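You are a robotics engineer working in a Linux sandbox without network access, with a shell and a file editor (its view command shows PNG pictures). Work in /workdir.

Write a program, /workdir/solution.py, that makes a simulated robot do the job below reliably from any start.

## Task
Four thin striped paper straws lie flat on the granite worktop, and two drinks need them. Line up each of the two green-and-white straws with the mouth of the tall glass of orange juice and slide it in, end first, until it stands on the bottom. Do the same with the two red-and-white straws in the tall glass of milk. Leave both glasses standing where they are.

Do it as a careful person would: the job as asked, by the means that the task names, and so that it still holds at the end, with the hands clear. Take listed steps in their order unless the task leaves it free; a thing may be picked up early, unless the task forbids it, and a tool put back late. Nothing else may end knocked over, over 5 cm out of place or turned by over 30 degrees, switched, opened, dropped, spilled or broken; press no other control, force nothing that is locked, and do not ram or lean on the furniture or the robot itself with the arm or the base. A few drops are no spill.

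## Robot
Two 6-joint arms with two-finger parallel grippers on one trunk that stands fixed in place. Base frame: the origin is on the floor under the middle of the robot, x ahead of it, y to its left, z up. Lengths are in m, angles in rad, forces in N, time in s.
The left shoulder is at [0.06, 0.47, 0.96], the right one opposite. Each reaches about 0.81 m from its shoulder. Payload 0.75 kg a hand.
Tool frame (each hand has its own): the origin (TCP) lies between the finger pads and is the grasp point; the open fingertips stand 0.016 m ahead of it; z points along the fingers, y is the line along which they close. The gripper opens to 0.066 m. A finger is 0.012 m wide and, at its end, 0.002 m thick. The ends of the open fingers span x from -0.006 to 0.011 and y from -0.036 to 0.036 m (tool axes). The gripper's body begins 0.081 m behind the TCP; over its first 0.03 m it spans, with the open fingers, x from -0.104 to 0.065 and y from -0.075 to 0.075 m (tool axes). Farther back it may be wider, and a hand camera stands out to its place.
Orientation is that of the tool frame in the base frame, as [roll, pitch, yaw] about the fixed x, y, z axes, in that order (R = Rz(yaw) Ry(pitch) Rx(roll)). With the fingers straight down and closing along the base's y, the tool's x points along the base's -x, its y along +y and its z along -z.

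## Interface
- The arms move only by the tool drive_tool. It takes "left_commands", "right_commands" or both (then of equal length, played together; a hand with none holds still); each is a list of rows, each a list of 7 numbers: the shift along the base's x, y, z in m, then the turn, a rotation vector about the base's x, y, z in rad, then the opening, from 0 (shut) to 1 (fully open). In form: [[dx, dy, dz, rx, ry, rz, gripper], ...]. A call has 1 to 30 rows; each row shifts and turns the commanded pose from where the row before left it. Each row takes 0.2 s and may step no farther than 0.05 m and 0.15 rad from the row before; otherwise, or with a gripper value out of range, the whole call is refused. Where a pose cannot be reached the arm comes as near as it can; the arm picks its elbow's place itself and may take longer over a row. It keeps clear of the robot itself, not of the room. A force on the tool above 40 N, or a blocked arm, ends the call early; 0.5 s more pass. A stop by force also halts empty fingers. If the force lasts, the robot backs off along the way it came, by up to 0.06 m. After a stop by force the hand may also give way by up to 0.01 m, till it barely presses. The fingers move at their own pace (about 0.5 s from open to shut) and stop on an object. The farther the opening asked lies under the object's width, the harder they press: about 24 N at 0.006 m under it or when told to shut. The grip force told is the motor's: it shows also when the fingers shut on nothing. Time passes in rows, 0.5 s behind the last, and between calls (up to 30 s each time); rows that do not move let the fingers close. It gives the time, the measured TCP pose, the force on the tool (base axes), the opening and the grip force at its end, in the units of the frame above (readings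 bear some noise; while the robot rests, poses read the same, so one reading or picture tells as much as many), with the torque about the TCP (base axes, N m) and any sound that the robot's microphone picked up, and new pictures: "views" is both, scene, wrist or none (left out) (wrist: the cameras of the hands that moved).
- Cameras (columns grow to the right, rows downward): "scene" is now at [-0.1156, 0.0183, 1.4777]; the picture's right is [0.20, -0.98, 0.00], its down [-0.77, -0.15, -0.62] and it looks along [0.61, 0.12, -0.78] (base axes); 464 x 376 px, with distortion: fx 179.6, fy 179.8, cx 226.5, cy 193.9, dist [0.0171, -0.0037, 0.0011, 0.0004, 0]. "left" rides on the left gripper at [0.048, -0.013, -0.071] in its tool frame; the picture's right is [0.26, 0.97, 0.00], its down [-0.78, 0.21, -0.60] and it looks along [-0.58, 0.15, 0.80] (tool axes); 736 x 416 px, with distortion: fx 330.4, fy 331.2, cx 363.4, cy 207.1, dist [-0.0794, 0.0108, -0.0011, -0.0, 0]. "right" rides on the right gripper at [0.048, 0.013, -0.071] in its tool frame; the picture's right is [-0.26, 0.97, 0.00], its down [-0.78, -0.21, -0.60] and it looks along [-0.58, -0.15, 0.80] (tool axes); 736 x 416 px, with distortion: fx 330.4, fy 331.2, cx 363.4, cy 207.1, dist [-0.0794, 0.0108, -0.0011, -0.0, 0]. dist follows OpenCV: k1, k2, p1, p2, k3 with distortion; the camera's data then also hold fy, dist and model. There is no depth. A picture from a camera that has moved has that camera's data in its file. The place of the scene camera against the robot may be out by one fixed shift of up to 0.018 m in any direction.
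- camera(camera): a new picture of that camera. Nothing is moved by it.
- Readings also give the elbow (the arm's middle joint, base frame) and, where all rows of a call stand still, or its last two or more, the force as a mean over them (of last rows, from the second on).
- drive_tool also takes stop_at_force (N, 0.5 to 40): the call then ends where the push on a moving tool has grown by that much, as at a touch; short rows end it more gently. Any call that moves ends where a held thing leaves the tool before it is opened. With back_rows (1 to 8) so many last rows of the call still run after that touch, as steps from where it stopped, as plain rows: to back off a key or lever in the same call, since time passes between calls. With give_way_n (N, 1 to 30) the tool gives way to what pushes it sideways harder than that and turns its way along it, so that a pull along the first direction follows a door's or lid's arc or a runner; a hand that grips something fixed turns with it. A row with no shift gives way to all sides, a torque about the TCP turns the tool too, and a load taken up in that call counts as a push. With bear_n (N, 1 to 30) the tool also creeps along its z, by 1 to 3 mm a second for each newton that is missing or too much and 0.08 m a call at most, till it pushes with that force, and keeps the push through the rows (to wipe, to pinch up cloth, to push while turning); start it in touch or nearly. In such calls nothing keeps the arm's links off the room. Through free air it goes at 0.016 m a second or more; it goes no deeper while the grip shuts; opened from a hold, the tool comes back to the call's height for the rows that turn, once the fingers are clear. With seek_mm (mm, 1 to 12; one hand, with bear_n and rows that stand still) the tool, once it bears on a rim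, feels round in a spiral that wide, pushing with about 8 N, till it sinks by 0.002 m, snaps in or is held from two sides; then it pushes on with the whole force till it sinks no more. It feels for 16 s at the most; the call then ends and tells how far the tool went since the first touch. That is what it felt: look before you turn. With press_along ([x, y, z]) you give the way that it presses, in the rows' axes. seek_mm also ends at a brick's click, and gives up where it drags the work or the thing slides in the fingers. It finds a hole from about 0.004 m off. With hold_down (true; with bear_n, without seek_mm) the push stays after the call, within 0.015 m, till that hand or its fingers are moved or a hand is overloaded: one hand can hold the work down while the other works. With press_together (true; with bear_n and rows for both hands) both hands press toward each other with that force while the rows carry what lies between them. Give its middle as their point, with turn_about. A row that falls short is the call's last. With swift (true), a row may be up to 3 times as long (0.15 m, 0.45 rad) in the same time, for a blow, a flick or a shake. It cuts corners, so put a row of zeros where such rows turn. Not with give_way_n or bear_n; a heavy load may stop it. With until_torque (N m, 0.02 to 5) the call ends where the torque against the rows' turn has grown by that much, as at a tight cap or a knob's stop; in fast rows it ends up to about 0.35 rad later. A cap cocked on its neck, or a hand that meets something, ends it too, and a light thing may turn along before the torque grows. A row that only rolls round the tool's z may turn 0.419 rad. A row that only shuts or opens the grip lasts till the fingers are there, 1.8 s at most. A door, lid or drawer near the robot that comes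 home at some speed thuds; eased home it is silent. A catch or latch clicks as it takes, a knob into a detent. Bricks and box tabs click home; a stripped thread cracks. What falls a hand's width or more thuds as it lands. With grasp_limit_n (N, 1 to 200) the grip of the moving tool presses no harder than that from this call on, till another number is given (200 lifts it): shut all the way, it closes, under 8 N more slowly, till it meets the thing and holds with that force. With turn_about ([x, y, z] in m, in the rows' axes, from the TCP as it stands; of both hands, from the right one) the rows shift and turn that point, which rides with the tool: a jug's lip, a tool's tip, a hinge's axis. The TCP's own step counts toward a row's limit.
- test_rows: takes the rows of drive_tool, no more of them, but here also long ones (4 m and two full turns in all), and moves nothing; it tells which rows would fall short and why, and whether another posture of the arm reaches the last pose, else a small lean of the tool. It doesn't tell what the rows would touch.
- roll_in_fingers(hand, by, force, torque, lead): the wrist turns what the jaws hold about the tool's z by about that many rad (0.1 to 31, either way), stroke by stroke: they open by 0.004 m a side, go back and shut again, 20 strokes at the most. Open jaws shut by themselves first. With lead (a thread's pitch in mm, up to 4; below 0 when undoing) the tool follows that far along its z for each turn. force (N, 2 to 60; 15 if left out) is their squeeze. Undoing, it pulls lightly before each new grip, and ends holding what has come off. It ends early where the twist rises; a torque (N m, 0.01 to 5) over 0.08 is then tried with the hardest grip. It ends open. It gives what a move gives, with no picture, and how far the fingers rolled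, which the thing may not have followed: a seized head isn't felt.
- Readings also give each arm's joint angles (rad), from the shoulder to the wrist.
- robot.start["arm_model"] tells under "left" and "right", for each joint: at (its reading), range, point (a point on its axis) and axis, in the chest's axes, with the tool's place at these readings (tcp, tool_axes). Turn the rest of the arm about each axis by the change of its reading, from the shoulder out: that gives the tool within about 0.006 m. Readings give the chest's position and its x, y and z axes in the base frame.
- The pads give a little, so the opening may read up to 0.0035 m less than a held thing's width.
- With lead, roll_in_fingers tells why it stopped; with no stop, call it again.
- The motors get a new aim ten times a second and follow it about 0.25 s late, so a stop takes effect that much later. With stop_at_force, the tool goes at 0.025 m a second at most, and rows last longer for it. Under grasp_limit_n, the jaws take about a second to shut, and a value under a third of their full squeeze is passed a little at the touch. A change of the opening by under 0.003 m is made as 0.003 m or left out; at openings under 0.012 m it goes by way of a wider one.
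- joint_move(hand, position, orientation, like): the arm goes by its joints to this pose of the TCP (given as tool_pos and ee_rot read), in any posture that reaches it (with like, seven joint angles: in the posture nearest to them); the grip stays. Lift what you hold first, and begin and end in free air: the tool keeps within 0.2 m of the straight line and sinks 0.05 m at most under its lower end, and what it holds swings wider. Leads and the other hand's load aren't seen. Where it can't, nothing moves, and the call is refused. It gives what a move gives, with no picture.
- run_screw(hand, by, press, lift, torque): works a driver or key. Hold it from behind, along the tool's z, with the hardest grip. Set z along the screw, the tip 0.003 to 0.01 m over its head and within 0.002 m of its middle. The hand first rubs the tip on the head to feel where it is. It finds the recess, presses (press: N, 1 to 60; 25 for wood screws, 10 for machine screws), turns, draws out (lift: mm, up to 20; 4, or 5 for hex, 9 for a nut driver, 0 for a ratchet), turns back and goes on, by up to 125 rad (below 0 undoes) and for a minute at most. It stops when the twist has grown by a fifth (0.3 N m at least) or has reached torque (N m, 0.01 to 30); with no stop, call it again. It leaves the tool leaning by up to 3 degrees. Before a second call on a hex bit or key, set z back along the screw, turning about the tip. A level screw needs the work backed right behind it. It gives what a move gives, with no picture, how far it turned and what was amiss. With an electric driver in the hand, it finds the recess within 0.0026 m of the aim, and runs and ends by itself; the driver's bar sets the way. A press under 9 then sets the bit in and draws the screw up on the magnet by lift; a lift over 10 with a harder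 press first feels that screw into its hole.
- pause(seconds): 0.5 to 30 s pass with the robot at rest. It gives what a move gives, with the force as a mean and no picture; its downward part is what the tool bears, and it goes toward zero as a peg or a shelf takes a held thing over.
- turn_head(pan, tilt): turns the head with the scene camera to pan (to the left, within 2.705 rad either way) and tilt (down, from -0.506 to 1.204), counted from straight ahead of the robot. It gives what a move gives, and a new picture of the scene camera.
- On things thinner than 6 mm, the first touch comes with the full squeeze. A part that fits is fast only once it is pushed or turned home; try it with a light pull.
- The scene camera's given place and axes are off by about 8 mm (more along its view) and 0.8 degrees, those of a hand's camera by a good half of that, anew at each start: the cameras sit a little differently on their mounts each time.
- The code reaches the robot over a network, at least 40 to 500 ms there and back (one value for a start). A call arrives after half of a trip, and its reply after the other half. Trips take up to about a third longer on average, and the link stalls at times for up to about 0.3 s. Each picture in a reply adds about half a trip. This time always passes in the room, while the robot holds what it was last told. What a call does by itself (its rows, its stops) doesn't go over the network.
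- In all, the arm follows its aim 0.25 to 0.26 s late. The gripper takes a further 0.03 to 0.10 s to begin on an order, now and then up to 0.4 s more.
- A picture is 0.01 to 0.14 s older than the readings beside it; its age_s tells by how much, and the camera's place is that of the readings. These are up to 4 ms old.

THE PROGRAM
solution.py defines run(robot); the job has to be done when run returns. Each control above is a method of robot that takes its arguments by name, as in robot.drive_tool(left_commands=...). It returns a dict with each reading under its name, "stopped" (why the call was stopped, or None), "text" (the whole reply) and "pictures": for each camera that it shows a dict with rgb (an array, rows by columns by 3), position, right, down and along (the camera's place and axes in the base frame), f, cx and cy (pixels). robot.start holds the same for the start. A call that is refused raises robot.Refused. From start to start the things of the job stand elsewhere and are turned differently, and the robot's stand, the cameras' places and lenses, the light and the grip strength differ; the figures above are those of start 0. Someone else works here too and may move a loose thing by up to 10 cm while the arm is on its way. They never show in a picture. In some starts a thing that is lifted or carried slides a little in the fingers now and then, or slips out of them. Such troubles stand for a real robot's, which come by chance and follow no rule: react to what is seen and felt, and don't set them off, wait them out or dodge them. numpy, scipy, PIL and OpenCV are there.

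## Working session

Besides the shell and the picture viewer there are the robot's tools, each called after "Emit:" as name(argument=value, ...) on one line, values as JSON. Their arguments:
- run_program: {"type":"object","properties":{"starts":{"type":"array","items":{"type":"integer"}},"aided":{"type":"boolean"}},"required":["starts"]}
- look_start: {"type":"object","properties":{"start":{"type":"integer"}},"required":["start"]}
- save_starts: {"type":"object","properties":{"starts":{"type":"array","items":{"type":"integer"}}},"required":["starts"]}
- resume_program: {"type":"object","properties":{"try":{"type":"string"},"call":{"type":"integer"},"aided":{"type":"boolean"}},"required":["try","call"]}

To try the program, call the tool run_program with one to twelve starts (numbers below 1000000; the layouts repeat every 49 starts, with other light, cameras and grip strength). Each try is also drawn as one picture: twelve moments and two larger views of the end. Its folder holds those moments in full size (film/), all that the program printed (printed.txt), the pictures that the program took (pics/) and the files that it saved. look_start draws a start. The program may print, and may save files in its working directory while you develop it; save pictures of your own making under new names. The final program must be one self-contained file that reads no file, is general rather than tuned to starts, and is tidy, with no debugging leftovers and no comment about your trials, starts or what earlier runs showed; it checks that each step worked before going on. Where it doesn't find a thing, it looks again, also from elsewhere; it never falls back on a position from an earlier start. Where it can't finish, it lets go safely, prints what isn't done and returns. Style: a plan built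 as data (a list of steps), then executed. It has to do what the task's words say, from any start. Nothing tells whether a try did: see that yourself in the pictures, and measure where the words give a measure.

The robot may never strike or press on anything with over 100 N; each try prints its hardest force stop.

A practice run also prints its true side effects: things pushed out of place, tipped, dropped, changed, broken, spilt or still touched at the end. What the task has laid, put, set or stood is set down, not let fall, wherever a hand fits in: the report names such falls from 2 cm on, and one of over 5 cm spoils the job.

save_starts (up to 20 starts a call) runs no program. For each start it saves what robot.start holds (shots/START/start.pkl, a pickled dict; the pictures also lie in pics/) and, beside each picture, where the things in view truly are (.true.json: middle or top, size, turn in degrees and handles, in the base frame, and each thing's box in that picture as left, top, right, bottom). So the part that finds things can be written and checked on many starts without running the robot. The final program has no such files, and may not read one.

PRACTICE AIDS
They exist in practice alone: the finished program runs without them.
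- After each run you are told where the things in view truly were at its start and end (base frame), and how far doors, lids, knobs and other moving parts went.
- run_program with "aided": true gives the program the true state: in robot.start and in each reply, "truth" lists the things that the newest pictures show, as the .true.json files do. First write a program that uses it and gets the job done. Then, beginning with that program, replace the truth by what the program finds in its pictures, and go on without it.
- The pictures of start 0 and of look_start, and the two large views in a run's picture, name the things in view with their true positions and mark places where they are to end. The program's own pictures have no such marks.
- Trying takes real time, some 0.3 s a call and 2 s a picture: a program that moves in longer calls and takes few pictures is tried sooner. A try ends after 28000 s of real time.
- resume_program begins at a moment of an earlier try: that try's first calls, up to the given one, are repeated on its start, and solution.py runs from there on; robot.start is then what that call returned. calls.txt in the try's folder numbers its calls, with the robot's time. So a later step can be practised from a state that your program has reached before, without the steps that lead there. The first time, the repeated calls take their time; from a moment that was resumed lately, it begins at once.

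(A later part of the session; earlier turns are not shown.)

```bash
cd /workdir; cat src/f_job.py
```

```text
# ---------------------------------------------------------------- doing the job

# Joint readings of the left arm; the right one mirrors them.
PARK = np.array([0.19, -0.52, 1.57, 0.0, 2.05, 0.19])
SURVEY = np.array([[-0.40, -0.37, 1.50, 0, 1.96, -0.35], [-0.82, 0.29, 0.81, 0, 1.89, 0.10],
                   [-0.74, 0.35, 0.65, 0, 1.74, -1.70], [-0.27, -0.17, 1.36, 0, 1.31, 2.70],
                   [-0.70, 0.39, 0.63, 0, 1.27, 2.40]])
# A firm grip flattens a paper straw, and a force limit acts too late on so thin a thing.
# The fingers come to rest within a millimetre of what is asked, so they are sent to the
# straw's width again and again, till they happen to press it lightly.
NEAR_OPENING, PINCH_WIDTH, PINCH_TRIES = 0.013, 0.0056, 40
HOLDING_FORCE, FAINT_FORCE, GRIP_STIFFNESS = 1.0, 0.5, 3800.0
JOINT_FRICTION, ARM_STIFFNESS = 7.0, 2800.0  # N and N/m, at the tool
ATTEMPTS = 7


def mirrored(joints, arm):
    side = SIDE[arm.hand]
    return joints * [side, 1, 1, side, 1, side]


def glass_outline(mouth, radius=GLASS_RADIUS):
    ring = radius * heading(np.arange(6) * np.pi / 3)
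    return np.concatenate([mouth + ring, mouth + ring[::2] + (BOTTOM + 0.02 - RIM) * UP])


class Job:
    """The steps of the plan, and the moves and looks that they are made of."""

    def __init__(self, robot):
        self.robot = robot
        self.arms = [Arm(hand, robot.start) for hand in SIDE]
        self.scene = Scene(self.arms)
        self.worker, self.watcher = self.arms
        self.load_colour = None
        self.way = None
        self.trail = []  # the poses passed on the way down into a glass
        self.used_eyes = []  # where the present stage has looked from
        self.swings = itertools.cycle([0.0, 0.2, 0.1])
        self.counted = dict.fromkeys(DRINKS, 0)

    # -- moves

    def move(self, arm, control, **arguments):
        """One call that moves this arm; anything but its plain end is trouble."""
        try:
            reply = getattr(self.robot, control)(**arguments)
            for each in self.arms:
                each.update(reply)
            fault = reply["stopped"] or ("out of reach" if "out of reach" in reply["text"] else None)
        except self.robot.Refused as refusal:
            fault = "refused, %s" % refusal
        if fault:
            arm.sent, arm.anchored = arm.read_joints, False
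            raise Trouble("the %s arm stopped: %s" % (arm.hand, fault))

    def anchor(self, arm):
        """Command the arm to where it is, so that its command is known exactly."""
        arm.sent, arm.anchored = np.clip(arm.read_joints, JOINT_LOW, JOINT_HIGH), True
        position, axes, _, _ = forward(arm.hand, arm.sent)
        with contextlib.suppress(Trouble):
            self.move(arm, "joint_move", hand=arm.hand, position=position.tolist(),
                      orientation=Rotation.from_matrix(axes).as_euler("xyz").tolist(),
                      like=np.insert(arm.sent, 2, 0).tolist())

    def send(self, arm, nodes, opening=None):
        """Command these joint readings one after the other; the tool goes straight between them."""
        arm.asked_opening = arm.asked_opening if opening is None else opening
        grip = float(min(arm.asked_opening / FULL_OPENING, 1.0))
        nodes = np.clip(nodes, JOINT_LOW - 0.04, JOINT_HIGH + 0.04)
        positions, axes, _, _ = forward(arm.hand, np.vstack([arm.sent, nodes]))
        rows = []
        for shift, spin in zip(np.diff(positions, axis=0), turn_between(axes[:-1], axes[1:])):
            count = int(max(np.linalg.norm(shift) / 0.04, np.linalg.norm(spin) / 0.13)) + 1
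            rows += [(np.r_[shift, spin] / count).tolist() + [grip]] * count
        for first in range(0, len(rows), 30):
            self.move(arm, "drive_tool", **{arm.hand + "_commands": rows[first:first + 30]})
        arm.sent = nodes[-1]

    def grip(self, arm, opening):
        self.send(arm, [arm.sent], opening)

    def sweep(self, arm, nodes, opening=None):
        """Move evenly through these joint readings, in free air."""
        if not arm.anchored:
            self.anchor(arm)
        between = []
        for last, node in zip([arm.sent, *nodes], nodes):
            positions, axes, _, _ = forward(arm.hand, along([last, node], 41))
            length = np.linalg.norm(np.diff(positions, axis=0), axis=1).max() * 40
            angle = np.linalg.norm(turn_between(axes[:-1], axes[1:]), axis=1).max() * 40
            count = int(max(length / 0.039, angle / 0.128, np.abs(node - last).max() / 0.2)) + 1
            between.extend(along([last, node], count + 1)[1:])
        self.send(arm, between, opening)

    def travel(self, arm, joints, opening=None):
        """Go to these true joint angles by a free way."""
        arm.asked_opening = arm.asked_opening if opening is None else opening
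        self.sweep(arm, self.scene.route(arm, joints) - arm.errors[:6])

    def park(self, arm):
        joints = mirrored(PARK, arm) + arm.errors[:6]
        if np.abs(arm.joints - joints).max() > 0.2:
            self.travel(arm, joints, FULL_OPENING if arm.load is None else None)

    def nudge(self, arm, position, axes):
        """Move the command by what the tool lacks to this true pose, which makes up for its sag."""
        lack = (arm.solve(position, axes) - arm.joints + np.pi) % (2 * np.pi) - np.pi
        self.send(arm, [arm.sent + lack])

    def settle(self, arm, position, axes, tries=3):
        """Nudge until the fingertips, or the free end of a held straw, are where they belong."""
        point = GRIP if arm.load is None else arm.load[1]
        for _ in range(tries):
            now, now_axes = arm.pose()
            miss = position + axes @ point - now - now_axes @ point
            if np.hypot(*miss[:2]) < 0.002 and abs(miss[2]) < 0.008:
                break
            self.nudge(arm, position, axes)

    def rise(self, arm, height):
        """Bring the fingertips straight up to this height over the worktop."""
        position, axes = arm.pose()
        self.nudge(arm, np.r_[position[:2], TOP + FINGERTIP + height], axes)

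    def feel_down(self, arm, position, axes, depth=0.01):
        """Lower the tool till it bears on something or is `depth` past this pose, then ease off.

        Gives the height over the pose at which it stopped.
        """
        height, friction = arm.pose()[0][2] - position[2], [JOINT_FRICTION]
        for _ in range(20):
            self.nudge(arm, position + (height - 0.004) * UP, axes)
            last, height = height, arm.pose()[0][2] - position[2]
            if last - height > 0.002:
                friction.append(arm.upward_force)
            push = arm.upward_force - np.median(friction)
            if height < -depth or (last - height < 0.001 and push > (5 if height < 0.01 else 15)):
                ease = np.clip(arm.upward_force / ARM_STIFFNESS, 0.001, 0.008)
                self.nudge(arm, arm.pose()[0] + ease * UP, arm.pose()[1])
                return height
        raise Trouble("the %s hand does not come down" % arm.hand)

    def lower_to_top(self, arm, position, axes):
        self.settle(arm, position + 0.012 * approach(axes), axes)
        if self.feel_down(arm, position, axes) > 0.01:
            raise Trouble("the fingers met something over the worktop")

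    def feels_straw(self, arm):
        for _ in range(3):
            if arm.squeeze > FAINT_FORCE:
                return True
            self.grip(arm, arm.asked_opening)
        return False

    def close_on_straw(self, arm):
        width = PINCH_WIDTH
        for _ in range(PINCH_TRIES):
            self.grip(arm, width)
            aim = arm.opening - arm.squeeze / GRIP_STIFFNESS
            if arm.squeeze > HOLDING_FORCE and aim < width - 0.0004:
                return
            if arm.squeeze < FAINT_FORCE and arm.opening < width - 0.0006:
                width = arm.opening + 0.0002  # The straw is thinner than thought, or not there.
                if width < 0.0042:
                    break
            self.grip(arm, NEAR_OPENING)
        raise Trouble("the fingers missed the straw")

    # -- looks

    def picture(self, arm):
        picture = self.robot.camera(camera=arm.hand)["pictures"][arm.hand]
        view = View(arm, picture, self.scene.other(arm))
        if self.scene.worktop:
            self.scene.worktop.add(view)
        return view

    def look_at(self, arm, points, other_poses=()):
        """A picture of these points, from a place that this stage has not used yet."""
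        self.travel(arm, self.scene.viewpoint(arm, points, other_poses, self.used_eyes), FULL_OPENING)
        view = self.picture(arm)
        self.used_eyes = self.used_eyes[-2:] + [view.eye]
        return view

    def look_around(self):
        """Pictures of the whole worktop from both hands, from other places each time."""
        views, shift = [], next(self.swings) * np.array([1, -0.3, 0, 0, 0, -1])
        for arm in self.arms:
            self.park(self.scene.other(arm))
            for joints in SURVEY + shift:
                self.travel(arm, mirrored(joints, arm) + arm.errors[:6], FULL_OPENING)
                views.append(self.picture(arm))
        return views

    def note_lying(self, views, colour):
        """Bring the list of lying straws up to date with these views."""
        straws = []
        for straw in self.scene.lying[colour]:
            refined = refine_lying(views, colour, straw)
            if refined is not None or straw_shown(views, colour, straw)[1] < 0.25:
                straws.append(straw if refined is None else refined)
        self.scene.lying[colour] = []
        for straw in straws + find_lying(views, colour):
            if not any(same_straw(straw, known) for known in self.scene.lying[colour]):
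                self.scene.lying[colour].append(straw)

    def note_glass(self, views, drink):
        """Bring a glass's place up to date; gives how far it has shifted, or None if it is not seen."""
        mouth = find_glass(views, drink, self.scene.glasses[drink])
        if mouth is None:
            return None
        shift, self.scene.glasses[drink] = mouth - self.scene.glasses[drink], mouth
        self.scene.standing[drink] = [ends + shift for ends in self.scene.standing[drink]]
        return shift

    def note_standing(self, views, colour):
        drink, most = DRINKS[colour], 2 - len(self.scene.lying[colour])
        straws = find_standing(views, colour, self.scene.glasses[drink], most)
        self.counted[colour] = len(straws)
        # Straws that were put in but are not seen now are still kept clear of.
        unseen = self.scene.standing[drink] if len(straws) < most else []
        self.scene.standing[drink] = straws + unseen[:2]

    def held_straw(self):
        position, axes = self.worker.pose()
        return position + self.worker.load @ axes.T

    def find_load(self, seen, above=0.0):
        """The straw in the worker's fingers, by the watcher's view and the worker's own, or None."""
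        views = [seen, self.picture(self.worker)]
        return find_held(views, self.load_colour, self.worker.pose(), self.worker.load, above)

    def measure_load(self, seen):
        """Bring the straw's place in the fingers up to date; gives how far it has shifted."""
        load = self.find_load(seen, OVER_DRINK)
        if load is None:
            raise Trouble("the straw is not seen in the fingers")
        shift, self.worker.load = np.abs(load - self.worker.load).max(), load
        return shift

    def holds_straw(self):
        """Tell by the squeeze or, where that is too faint, by a look."""
        arm = self.worker
        if arm.load is not None and not self.feels_straw(arm):
            arm.load = self.find_load(self.look_at(self.watcher, along(self.held_straw(), 9)))
        return arm.load is not None

    def sight_straw(self, grasp, position, axes, straw):
        """Correct a grasp's pose, and the straw's ends, by a picture from close over them."""
        view = self.picture(grasp.arm)
        seen = refine_lying([view], self.load_colour, straw)
        if seen is None or distance_to_segment(along(seen, 9)[1:-1], straw).max() > 0.008:
            self.note_lying([view], self.load_colour)
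            raise Trouble("the straw is not where it was")
        swing = about(2, np.cross(unit(straw[1] - straw[0]), unit(seen[1] - seen[0]))[2])
        return seen[0] + swing @ (position - straw[0]), swing @ axes, seen

    # -- steps

    def unfold(self):
        for arm in self.arms:
            park = mirrored(PARK, arm)
            self.sweep(arm, [np.r_[arm.joints[0], park[1:5], arm.joints[5]], park], FULL_OPENING)

    def survey(self):
        self.scene.worktop = None
        views = self.look_around()
        self.scene.worktop = Worktop(self.arms, views)
        glasses = {drink: find_glass(views, drink) for drink in DRINKS.values()}
        if any(mouth is None for mouth in glasses.values()):
            raise Trouble("a glass was not found")
        self.scene.glasses = glasses
        self.scene.lying = {colour: find_lying(views, colour) for colour in DRINKS}

    def inspect_glass(self, colour):
        if self.worker.load is not None:
            return
        mouth = self.scene.glasses[DRINKS[colour]]
        points = np.r_[glass_outline(mouth), glass_outline(mouth + 0.06 * UP, 0.05)[:6]]
        views = [self.look_at(arm, points) for arm in self.arms]
        self.note_glass(views, DRINKS[colour])
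        self.note_standing(views, colour)

    def take_stock(self, colour):
        """Search for a straw that is neither lying, nor held, nor standing where it was seen."""
        def missing():
            return 2 - len(self.scene.lying[colour]) - self.counted[colour] - (self.worker.load is not None)

        if missing() > 0 and self.worker.load is None:
            self.inspect_glass(colour)
            if missing() > 0:
                views = self.look_around()
                for each, drink in DRINKS.items():
                    self.note_glass(views, drink)
                    self.note_lying(views, each)

    def pick_up(self, colour):
        if self.worker.load is not None:
            if self.load_colour == colour:
                return
            self.lay_down()
        scene, straws = self.scene, self.scene.lying[colour]
        if not straws:
            raise Trouble("no %s straw was found on the worktop" % colour)
        self.withdraw()
        grasp = scene.best_grasp(straws, DRINKS[colour], self.arms)
        if grasp is not None:
            self.pinch(grasp, colour)
            return
        grasps = [grasp for arm in self.arms for straw in straws
                  for grasp in scene.grasps(arm, straw, (0.03, 0.06, 0.09))]
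        if not grasps:
            raise Trouble("no %s straw is within reach" % colour)
        self.pinch(min(grasps, key=lambda grasp: grasp.cost), colour)
        self.lay_down()
        raise Trouble("the straw first had to be laid within better reach")

    def pinch(self, grasp, colour):
        arm, scene = grasp.arm, self.scene
        self.worker, self.watcher, self.load_colour = arm, scene.other(arm), colour
        (position, axes), straw = grasp.pose, grasp.straw
        scene.failed_pinches.append(position)
        self.travel(arm, arm.solve(position + HOVER * approach(axes), axes), LOOK_OPENING)
        for height in (HOVER, 0.025):
            self.settle(arm, position + height * approach(axes), axes, 2)
            position, axes, straw = self.sight_straw(grasp, position, axes, straw)
        arm.asked_opening = PINCH_OPENING
        self.lower_to_top(arm, position, axes)
        self.grip(arm, NEAR_OPENING)
        if abs(axes[2, 1]) > 0.1:
            self.feel_down(arm, position, axes)  # Closing has lifted the lower one of leaning fingers.
        self.close_on_straw(arm)
        self.rise(arm, 0.025)
        if not self.feels_straw(arm):
            raise Trouble("the straw did not come up with the fingers")
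        arm.load = grasp.load
        scene.lying[colour] = [each for each in scene.lying[colour] if each is not grasp.straw]
        scene.failed_pinches.pop()
        self.rise(arm, HOVER + 0.01)

    def lay_down(self):
        arm, colour = self.worker, self.load_colour
        self.park(self.watcher)
        position, axes = self.scene.resting_place(arm, arm.load, DRINKS[colour])
        self.travel(arm, arm.solve(position + HOVER * UP, axes))
        self.settle(arm, position + 0.03 * UP, axes)
        self.lower_to_top(arm, position, axes)
        self.scene.lying[colour].append(position + arm.load @ axes.T)
        self.grip(arm, LOOK_OPENING)
        arm.load = None
        self.rise(arm, HOVER + 0.01)
        self.note_lying([self.picture(arm)], colour)

    def line_up(self, colour):
        arm, scene, drink = self.worker, self.scene, DRINKS[colour]
        self.park(self.watcher)
        way = self.way = scene.insertion(arm, arm.load, drink)
        if way is None:
            self.lay_down()
            raise Trouble("the straw does not go in as it was held")
        self.travel(arm, arm.solve(*way.pose(arm.load, 0.0)))
        self.settle(arm, *way.pose(arm.load, 0.0))
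        points = np.r_[glass_outline(scene.glasses[drink]), along(self.held_straw(), 7)[2:],
                       way.feet[1] + np.outer([0.08, 0.11, 0.14], unit(way.leans[1]))]
        ahead = [arm.solve(*way.pose(arm.load, 1.0)), arm.solve(*way.retreat(arm.load))]
        seen = self.look_at(self.watcher, points, ahead)
        shift, slip = self.note_glass([seen], drink), self.measure_load(seen)
        if shift is None:
            self.note_glass([self.look_at(self.watcher, glass_outline(scene.glasses[drink], 0.12))], drink)
        if shift is None or np.linalg.norm(shift) > 0.01:
            raise Trouble("the glass of %s is not where it was" % drink)
        if slip > 0.02:
            raise Trouble("the straw has shifted in the fingers")
        way.feet += shift
        self.settle(arm, *way.pose(arm.load, 0.0))

    def descend(self, shares):
        for share in shares:
            self.trail.append(self.worker.pose())
            self.settle(self.worker, *self.way.pose(self.worker.load, share), 2)

    def foot_in_glass(self, drink):
        return np.linalg.norm((self.held_straw()[1] - self.scene.glasses[drink])[:2]) < BORE_RADIUS + 0.002

    def enter(self, colour):
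        self.descend((0.1, 0.25))
        seen = self.picture(self.watcher)
        shift, slip = self.note_glass([seen], DRINKS[colour]), self.measure_load(seen)
        if slip > 0.02 or (shift is not None and np.linalg.norm(shift) > 0.01):
            raise Trouble("the straw or the glass has shifted")
        if not self.foot_in_glass(DRINKS[colour]):
            raise Trouble("the straw has missed the mouth")

    def slide_down(self, colour):
        arm = self.worker
        self.descend((0.45, 0.65, 0.82, 0.93))
        self.feel_down(arm, *self.way.pose(arm.load, 1.0), depth=0.003)
        self.measure_load(self.picture(self.watcher))
        if self.held_straw()[1, 2] > BOTTOM + 0.008:
            raise Trouble("the straw stopped short of the bottom")

    def let_go(self, colour):
        arm = self.worker
        self.scene.standing[DRINKS[colour]].append(self.held_straw()[::-1])
        position, axes = arm.pose()
        self.send(arm, [arm.sent] * 3, RELEASE_OPENING)
        arm.load, self.trail = None, []
        self.nudge(arm, position + self.way.withdrawal, axes)
        self.grip(arm, FULL_OPENING)

    def check_standing(self, colour, count):
        self.note_standing([self.picture(arm) for arm in self.arms], colour)
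        if self.counted[colour] < count:
            raise Trouble("the straw is not seen standing in the glass")

    def withdraw(self):
        for arm in (self.worker, self.watcher):
            self.park(arm)

    # -- after trouble

    def recover(self):
        """Bring the working hand back into free air, and find out whether it has its straw."""
        arm = self.worker
        while self.trail:
            self.settle(arm, *self.trail.pop(), 1 if self.trail else 3)
        if arm.pose()[0][2] < TOP + HOVER:
            if arm.load is None:
                self.grip(arm, PINCH_OPENING)
            self.rise(arm, HOVER + 0.01)
        self.holds_straw()

    def give_up(self):
        if self.worker.load is not None:
            self.lay_down()

    def attempt(self, name, action, *arguments):
        """Do one step; tells whether it worked."""
        try:
            getattr(self, action)(*arguments)
        except Trouble as trouble:
            print("%s: %s" % (name, trouble))
            return False
        return True

    def carry_out(self, stage):
        """Do a stage's steps, from the first one again after trouble; tells whether it is done."""
        self.used_eyes = []
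        for _ in range(ATTEMPTS):
            for step in stage.steps:
                if not self.attempt(stage.name, *step):
                    break
                if step is stage.steps[-1] or (stage.count and self.counted[stage.colour] >= stage.count):
                    return True
            self.attempt(stage.name, "recover")
        self.attempt(stage.name, "give_up")
        return False


@dataclass
class Stage:
    """Steps to be done in order; they end early once `count` straws of `colour` stand in their glass."""
    name: str
    steps: list
    colour: str = None
    count: int = 0


def build_plan():
    def straw_steps(colour, count):
        actions = ("take_stock", "pick_up", "line_up", "enter", "slide_down", "let_go")
        return [(action, colour) for action in actions] + [("check_standing", colour, count)]

    plan = [Stage("raise the hands", [("unfold",)]), Stage("survey the worktop", [("survey",)])]
    plan += [Stage("stand %s straw %d in the %s" % (colour, count, drink),
                   straw_steps(colour, count), colour, count)
             for colour, drink in DRINKS.items() for count in (1, 2)]
    plan += [Stage("see both %s straws in the %s" % (colour, drink),
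                   [("inspect_glass", colour)] + straw_steps(colour, 2), colour, 2)
             for colour, drink in DRINKS.items()]
    return plan + [Stage("take the hands clear", [("withdraw",)])]


def run(robot):
    job = Job(robot)
    for stage in build_plan():
        if (stage.count and not job.scene.glasses) or not job.carry_out(stage):
            print("not done:", stage.name)
```

```bash
cd /workdir; cat src/e_plan.py
```

```text
# ---------------------------------------------------------------- choosing the moves

LOOK_OPENING, PINCH_OPENING, RELEASE_OPENING = 0.036, 0.026, 0.018
HOVER, ENTRY_HEIGHT = 0.06, 0.03


def shortfall(value, wanted):
    """Cost that is zero from `wanted` upward and one at zero."""
    return (np.maximum(wanted - value, 0) / wanted) ** 2


def frame(first, second):
    """Axes whose first is `first` and whose second is as near to `second` as can be."""
    third = unit(np.cross(first, second))
    return np.stack(np.broadcast_arrays(first, np.cross(third, first), third), -1)


def holding_pose(load, far_end, axis, pointing):
    """Tool pose that puts the held straw's free end at `far_end`, its gripped end toward `axis`."""
    axes = frame(axis, pointing) @ frame(unit(load[0] - load[1]), UP).T
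    return far_end - axes @ load[1], axes


def approach(axes):
    """The direction nearest to straight up along which a straw stays midway between the fingers."""
    return unit(UP - axes[..., 2:, 1] * axes[..., 1])


@dataclass
class Grasp:
    arm: Arm
    straw: np.ndarray
    pose: tuple
    load: np.ndarray
    cost: float


@dataclass
class Insertion:
    """The way of the straw's foot from over the mouth to the bottom, and how it leans."""
    feet: np.ndarray
    leans: np.ndarray
    pointing: np.ndarray
    cost: float = 0.0

    def pose(self, load, share):
        foot, lean = (ends[0] + share * (ends[1] - ends[0]) for ends in (self.feet, self.leans))
        return holding_pose(load, foot, unit(lean), self.pointing)

    @property
    def withdrawal(self):
        return 0.06 * UP - 0.04 * self.pointing

    def retreat(self, load):
        position, axes = self.pose(load, 1.0)
        return position + self.withdrawal, axes


class Scene:
    """Where the things are, and which moves fit between them."""

    def __init__(self, arms):
        self.arms = arms
        self.worktop = None
        self.glasses = {}
        self.lying = {colour: [] for colour in DRINKS}
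        self.standing = {drink: [] for drink in DRINKS.values()}
        self.failed_pinches = []

    def other(self, arm):
        return next(other for other in self.arms if other is not arm)

    def gaps(self, arm, joints, opening, load=None, other_poses=()):
        """Clearance of the arm from known things, from the other arm, from clutter and from the top."""
        centres, radii = arm.balls(joints, opening)
        hand = len(hand_balls(opening))
        if load is not None:
            position, axes = arm.pose(joints)
            straw = position[..., None, :] + along(load, 9) @ np.swapaxes(axes, -1, -2)
            centres, radii = np.concatenate([straw, centres], -2), np.r_[[0.005] * 9, radii]
            hand += 9
        height = centres[..., 2]
        things = np.ones(height.shape) if self.glasses else height - RIM
        for mouth in self.glasses.values():
            aside = np.linalg.norm(centres[..., :2] - mouth[:2], axis=-1) - GLASS_RADIUS
            things = np.minimum(things, np.hypot(np.maximum(aside, 0), np.maximum(height - RIM, 0)))
        for straw in itertools.chain(*self.standing.values()):
            things = np.minimum(things, distance_to_segment(centres, straw) - STRAW_RADIUS)

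        robot = np.ones(height.shape)
        robot[..., :hand] = np.hypot(np.maximum(centres[..., :hand, 0] - 0.13, 0),
                                     np.maximum(height[..., :hand] - 1.05, 0))
        other = self.other(arm)
        for other_joints in [other.joints, *other_poses]:
            tip, axes, elbow, wrist = forward(other.hand, other_joints)
            body = tip - 0.1 * axes[:, 2]
            for ends, radius in (((elbow, wrist), 0.05), ((wrist, tip), 0.05),
                                 ((body - 0.05 * axes[:, 0], body + 0.001 * axes[:, 0]), 0.085)):
                robot = np.minimum(robot, distance_to_segment(centres, ends) - radius)

        room = map_lookup(self.worktop.to_clutter, centres) if self.worktop else 0
        clutter = np.hypot(room, np.maximum(height - TOP - CLUTTER_HEIGHT, 0))
        return [(gap - radii).min(-1) for gap in (things, robot, clutter, height - TOP)]

    @staticmethod
    def strain(arm, joints):
        """Cost of joints near their limits; prohibitive beyond them."""
        read = joints - arm.errors[:6]
        margin = np.minimum(read - JOINT_LOW, JOINT_HIGH - read)
        near = shortfall(margin, np.array([0.2, 0.05, 0.3, 0.2, 0.15, 0.15])).sum(-1)
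        return np.minimum(near, 20) + 100 * (margin.min(-1) < 0)

    def route(self, arm, goal):
        """Joint angles to pass on the way to the goal, ending with it."""
        start, opening = arm.joints, max(arm.opening, arm.asked_opening)
        shares = np.linspace(0, 1, 37)
        blend = np.maximum(1 - np.abs(3 * shares[:, None] - np.arange(4)), 0)
        straight = along([start, goal], 4)

        def nodes(detour):
            return straight + np.pad(detour.reshape(-1, 2, 6), ((0, 0), (1, 1), (0, 0)))

        def clearance(joints):
            things, robot, clutter, top = self.gaps(arm, joints, opening, arm.load)
            return np.minimum(np.minimum(things, robot - 0.01), top), clutter

        def score(detour):
            joints = blend @ nodes(detour)
            firm, clutter = clearance(joints)
            steps = np.linalg.norm(np.diff(joints, axis=1) * [1, 1, 0.7, 0.3, 0.4, 0.2], axis=-1)
            risk = 30 * shortfall(firm, 0.05) + 6 * shortfall(clutter, 0.03)
            off_range = ~arm.reaches(nodes(detour)[:, 1:3]).all(-1)
            return -((steps * (1 + risk[:, 1:] + risk[:, :-1])).sum(-1) + 100 * off_range)

        detour = np.zeros(12)
        ends = clearance(np.array([start, goal]))[0]
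        firm, clutter = clearance(blend @ straight)
        if firm.min() < min(0.05, ends.min() - 0.001) or clutter.min() < min(0.02, *clutter[[0, -1]]):
            spread = np.tile([0.2, 0.25, 0.2, 0.3, 0.3, 0.5], 2)
            detour = best_fit(score, np.vstack([detour, scatter(detour, spread, 200),
                                                scatter(detour, spread / 3, 100)]), 8)
        if clearance(blend @ nodes(detour)[0])[0].min() < min(0.012, ends.min() - 0.004):
            raise Trouble("there is no free way for the %s arm" % arm.hand)
        return nodes(detour)[0, 1:]

    def pinch_cost(self, arm, position, axes, straw):
        """Cost of lowering the open fingers to these poses and of raising them again."""
        back = HOVER * approach(axes)
        joints = arm.solve(position + np.array([0 * back, back / 2, back, 0 * back + HOVER * UP]), axes)
        things, robot, clutter, _ = self.gaps(arm, joints, PINCH_OPENING)
        cost = self.strain(arm, joints) + 8 * shortfall(things, 0.035) + 2 * shortfall(clutter, 0.02)
        cost = (cost + 100 * ((things < 0.008) | (robot < 0.01))).max(0)
        for failed in self.failed_pinches:
            cost = cost + 3 * (np.linalg.norm(position - failed, axis=-1) < 0.02)
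        for other in itertools.chain(*self.lying.values()):
            if other is not straw:
                for aside in (-0.5, 0, 0.5):
                    finger = position + axes @ (GRIP + [0, aside * PINCH_OPENING, 0])
                    cost = cost + 10 * shortfall(distance_to_segment(finger, other), 0.018)
        return cost

    def grasps(self, arm, straw, stubs=(0.02, 0.027)):
        """The ways to pinch a lying straw, `stubs` from an end, the cheapest first."""
        end, stub, pitch, roll = (grid.ravel() for grid in np.meshgrid(
            [0, 1], stubs, np.radians([0, -10, 10, -20, 20, -30, 30]),
            np.radians([0, -8, 8, -15, 15, -22, 22])))
        axis = unit(straw[1 - end] - straw[end])
        axes = frame(-axis, -UP) @ about(0, roll - np.pi / 2) @ about(1, -pitch)
        position = straw[end] + stub[:, None] * axis - axes @ GRIP
        cost = (self.pinch_cost(arm, position, axes, straw) + (pitch / 0.35) ** 2 + (roll / 0.2) ** 2
                + 0.5 * (stub != stubs[0]))
        return [Grasp(arm, straw, (position[i], axes[i]),
                      (straw[[end[i], 1 - end[i]]] - position[i]) @ axes[i], cost[i])
                for i in np.argsort(cost) if cost[i] < 100]

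    def insertion(self, arm, load, drink):
        """The cheapest way to slide the held straw into the glass, or None."""
        mouth, others = self.glasses[drink], self.standing[drink]
        outward = np.arctan2(*(mouth - SHOULDER[arm.hand])[1::-1])
        shares = np.array([0, 0.18, 0.4, 0.6, 0.8, 1.0])[:, None, None]

        def build(choice):
            pointing = heading(outward + choice[..., 0])
            entry, crossing, seat = (choice[..., i:i + 1] * pointing
                                     + choice[..., i + 1:i + 2] * np.cross(UP, pointing)
                                     for i in (2, 4, 6))
            first, last = UP - choice[..., 1:2] * pointing, UP + (crossing - seat) / (RIM - BOTTOM)
            feet = np.array([mouth + entry + ENTRY_HEIGHT * first, mouth + seat + (BOTTOM - RIM) * UP])
            return Insertion(feet, np.array([first, last]), pointing)

        def cost(choice):
            way = build(choice)
            position, axes = way.pose(load, shares)
            joints = arm.solve(np.concatenate([position, [way.retreat(load)[0]]]), axes[[*range(6), 5]])
            things, robot, clutter, _ = self.gaps(arm, joints, RELEASE_OPENING)
            total = (self.strain(arm, joints) + 8 * shortfall(things, 0.022) + shortfall(clutter, 0.02)
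                     + 100 * ((things < 0.003) | (robot < 0.01))).max(0)
            total += 100 * (np.abs(np.diff(joints, axis=0)).max((0, 2)) > 0.8)
            foot, top = (position + axes @ end for end in load[::-1])
            to_rim = np.clip((RIM - foot[..., 2:]) / (top - foot)[..., 2:], 0, 1)
            for point, weight in ((foot, 4), (foot + to_rim * (top - foot), 6)):
                wall = BORE_RADIUS - STRAW_RADIUS - np.linalg.norm((point - mouth)[1:, :, :2], axis=-1)
                total += (weight * shortfall(wall, 0.022) + 100 * (wall < 0.004)).max(0)
            for other in others:
                apart = distance_to_segment(along([foot, top], 25), other).min((0, 1)) - 2 * STRAW_RADIUS
                total += 8 * shortfall(apart, 0.014)
                tipping = (way.leans[1] - UP) @ unit((other[1] - other[0]) * [1, 1, 0])
                total += 1.5 * np.minimum(shortfall(-tipping, 0.03), 4)
            if not others:
                # The first straw is to tip away from the hand, which leaves room for the second.
                total += 1.5 * np.minimum(shortfall(choice[:, 4] - choice[:, 6], 0.012), 2)
            change = np.linalg.norm(way.leans[1] - way.leans[0], axis=-1)
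            return total + 0.2 * choice[:, 0] ** 2 + 2 * choice[:, 1] ** 2 + 3 * change ** 2

        choice = best_fit(lambda choice: -cost(choice),
                          scatter(np.r_[0, 0.1, np.zeros(6)], [0.8, 0.15] + [0.007] * 6, 700), 12)
        way = build(choice)
        way.cost = cost(choice[None])[0]
        return way if way.cost < 100 else None

    def best_grasp(self, straws, drink, arms):
        """The grasp of one of these straws from which it goes best into the glass, or None."""
        best, lowest, known = None, 40.0, {}
        options = [grasp for arm in arms for straw in straws for grasp in self.grasps(arm, straw)
                   if np.linalg.norm(self.glasses[drink] - SHOULDER[arm.hand]) < 0.85]
        for grasp in sorted(options, key=lambda grasp: grasp.cost):
            if grasp.cost + 1 > lowest:
                break
            key = (grasp.arm, *np.round(grasp.load[1] / 0.004))
            if key not in known:
                way = self.insertion(grasp.arm, grasp.load, drink)
                known[key] = way.cost if way else np.inf
            if grasp.cost + known[key] < lowest:
                best, lowest = grasp, grasp.cost + known[key]
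        return best

    def resting_place(self, arm, load, drink):
        """Tool pose that lays the held straw on bare granite, where it can be taken for the glass."""
        x, y, yaw = (grid.ravel() for grid in np.meshgrid(
            np.arange(0.33, 0.6, 0.035), np.arange(-0.35, 0.36, 0.035), np.arange(16) * np.pi / 8))
        ends = lying_ends(x, y, yaw)
        points = along(np.swapaxes(ends, 0, 1), 9)
        room = map_lookup(self.worktop.room, points).min(0)
        for other in itertools.chain(*self.lying.values()):
            room = np.minimum(room, distance_to_segment(points, other).min(0))
        for mouth in self.glasses.values():
            room = np.minimum(room, np.linalg.norm((points - mouth)[..., :2], axis=-1).min(0) - 0.05)
        position, axes = holding_pose(load, ends[:, 1], -heading(yaw), -UP)
        cost = self.pinch_cost(arm, position, axes, None) + 20 * shortfall(room, 0.06) + 100 * (room < 0.01)
        taker = min(self.arms, key=lambda one: np.linalg.norm(self.glasses[drink] - SHOULDER[one.hand]))
        reach = np.linalg.norm((ends - SHOULDER[taker.hand])[..., :2], axis=-1).min(1)
        best = np.argmin(cost + 60 * np.maximum(np.abs(reach - 0.42) - 0.08, 0))
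        if cost[best] >= 100:
            raise Trouble("there is no place to lay the straw down")
        return position[best], axes[best]

    def viewpoint(self, arm, points, other_poses=(), avoid=()):
        """Joint angles from which the arm's camera sees these points well, away from `avoid`."""
        middle, (eye, eye_axes) = points.mean(0), arm.true_mount()
        free = np.float32(~arm.finger_mask(FULL_OPENING))
        free = cv2.erode(free, disc(3), borderValue=0)
        other = self.other(arm)
        balls = [other.balls(joints, other.opening) for joints in [other.joints, *other_poses[:1]]]
        balls += [(mouth + np.outer([-0.12, -0.08, -0.04, 0, 0.04], UP), [GLASS_RADIUS] * 5)
                  for mouth in self.glasses.values() if np.linalg.norm((mouth - middle)[:2]) > 0.05]
        blockers, sizes = (np.concatenate(part) for part in zip(*balls))
        inward = np.arctan2(*(middle - SHOULDER[arm.hand])[1::-1])

        def build(choice):
            bearing, dip, distance, roll, tip = np.moveaxis(choice, -1, 0)
            sight = np.cos(dip)[..., None] * heading(inward + bearing) - np.sin(dip)[..., None] * UP
            camera = frame(sight, -UP)[..., [2, 1, 0]] * [-1, 1, 1] @ about(2, roll) @ about(0, tip)
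            axes, place = camera @ eye_axes.T, middle - distance[..., None] * sight
            return arm.solve(place - axes @ eye, axes), place, camera

        def cost(choice):
            joints, place, camera = build(choice)
            sights = points - place[:, None]
            seen = sample(free, (arm.lens.pixels(sights @ camera) - 1.5) / 4)
            towards = blockers - place[:, None]
            ahead = np.clip(towards @ np.swapaxes(unit(sights), 1, 2), 0,
                            np.linalg.norm(sights, axis=-1)[:, None])
            seen *= ((towards ** 2).sum(-1)[..., None] - ahead ** 2 > sizes[:, None] ** 2).all(1)
            things, robot, clutter, top = self.gaps(arm, joints, FULL_OPENING, None, other_poses)
            total = 12 * (1 - seen.mean(-1)) + self.strain(arm, joints)
            for gap in (things, robot, clutter, top):
                total += 8 * shortfall(gap, 0.07) + 100 * (gap < 0.03)
            for old in avoid:
                total += 6 * shortfall(np.linalg.norm(place - old, axis=-1), 0.2)
            total += 3 * shortfall(place[:, 2] - RIM, 0.2) + 0.05 * np.abs(joints - arm.joints).sum(-1)
            return total + ((choice[:, 2] - 0.32) / 0.12) ** 2 + ((choice[:, 1] - 0.7) / 0.6) ** 2

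        guesses = scatter(np.array([0, 0.7, 0.36, 0, 0]), [0.7, 0.25, 0.07, 2.0, 0.2], 1000)
        choice = best_fit(lambda choice: -cost(choice), guesses, 10)
        if cost(choice[None])[0] >= 100:
            raise Trouble("the %s camera finds no place to look from" % arm.hand)
        return build(choice)[0]
```

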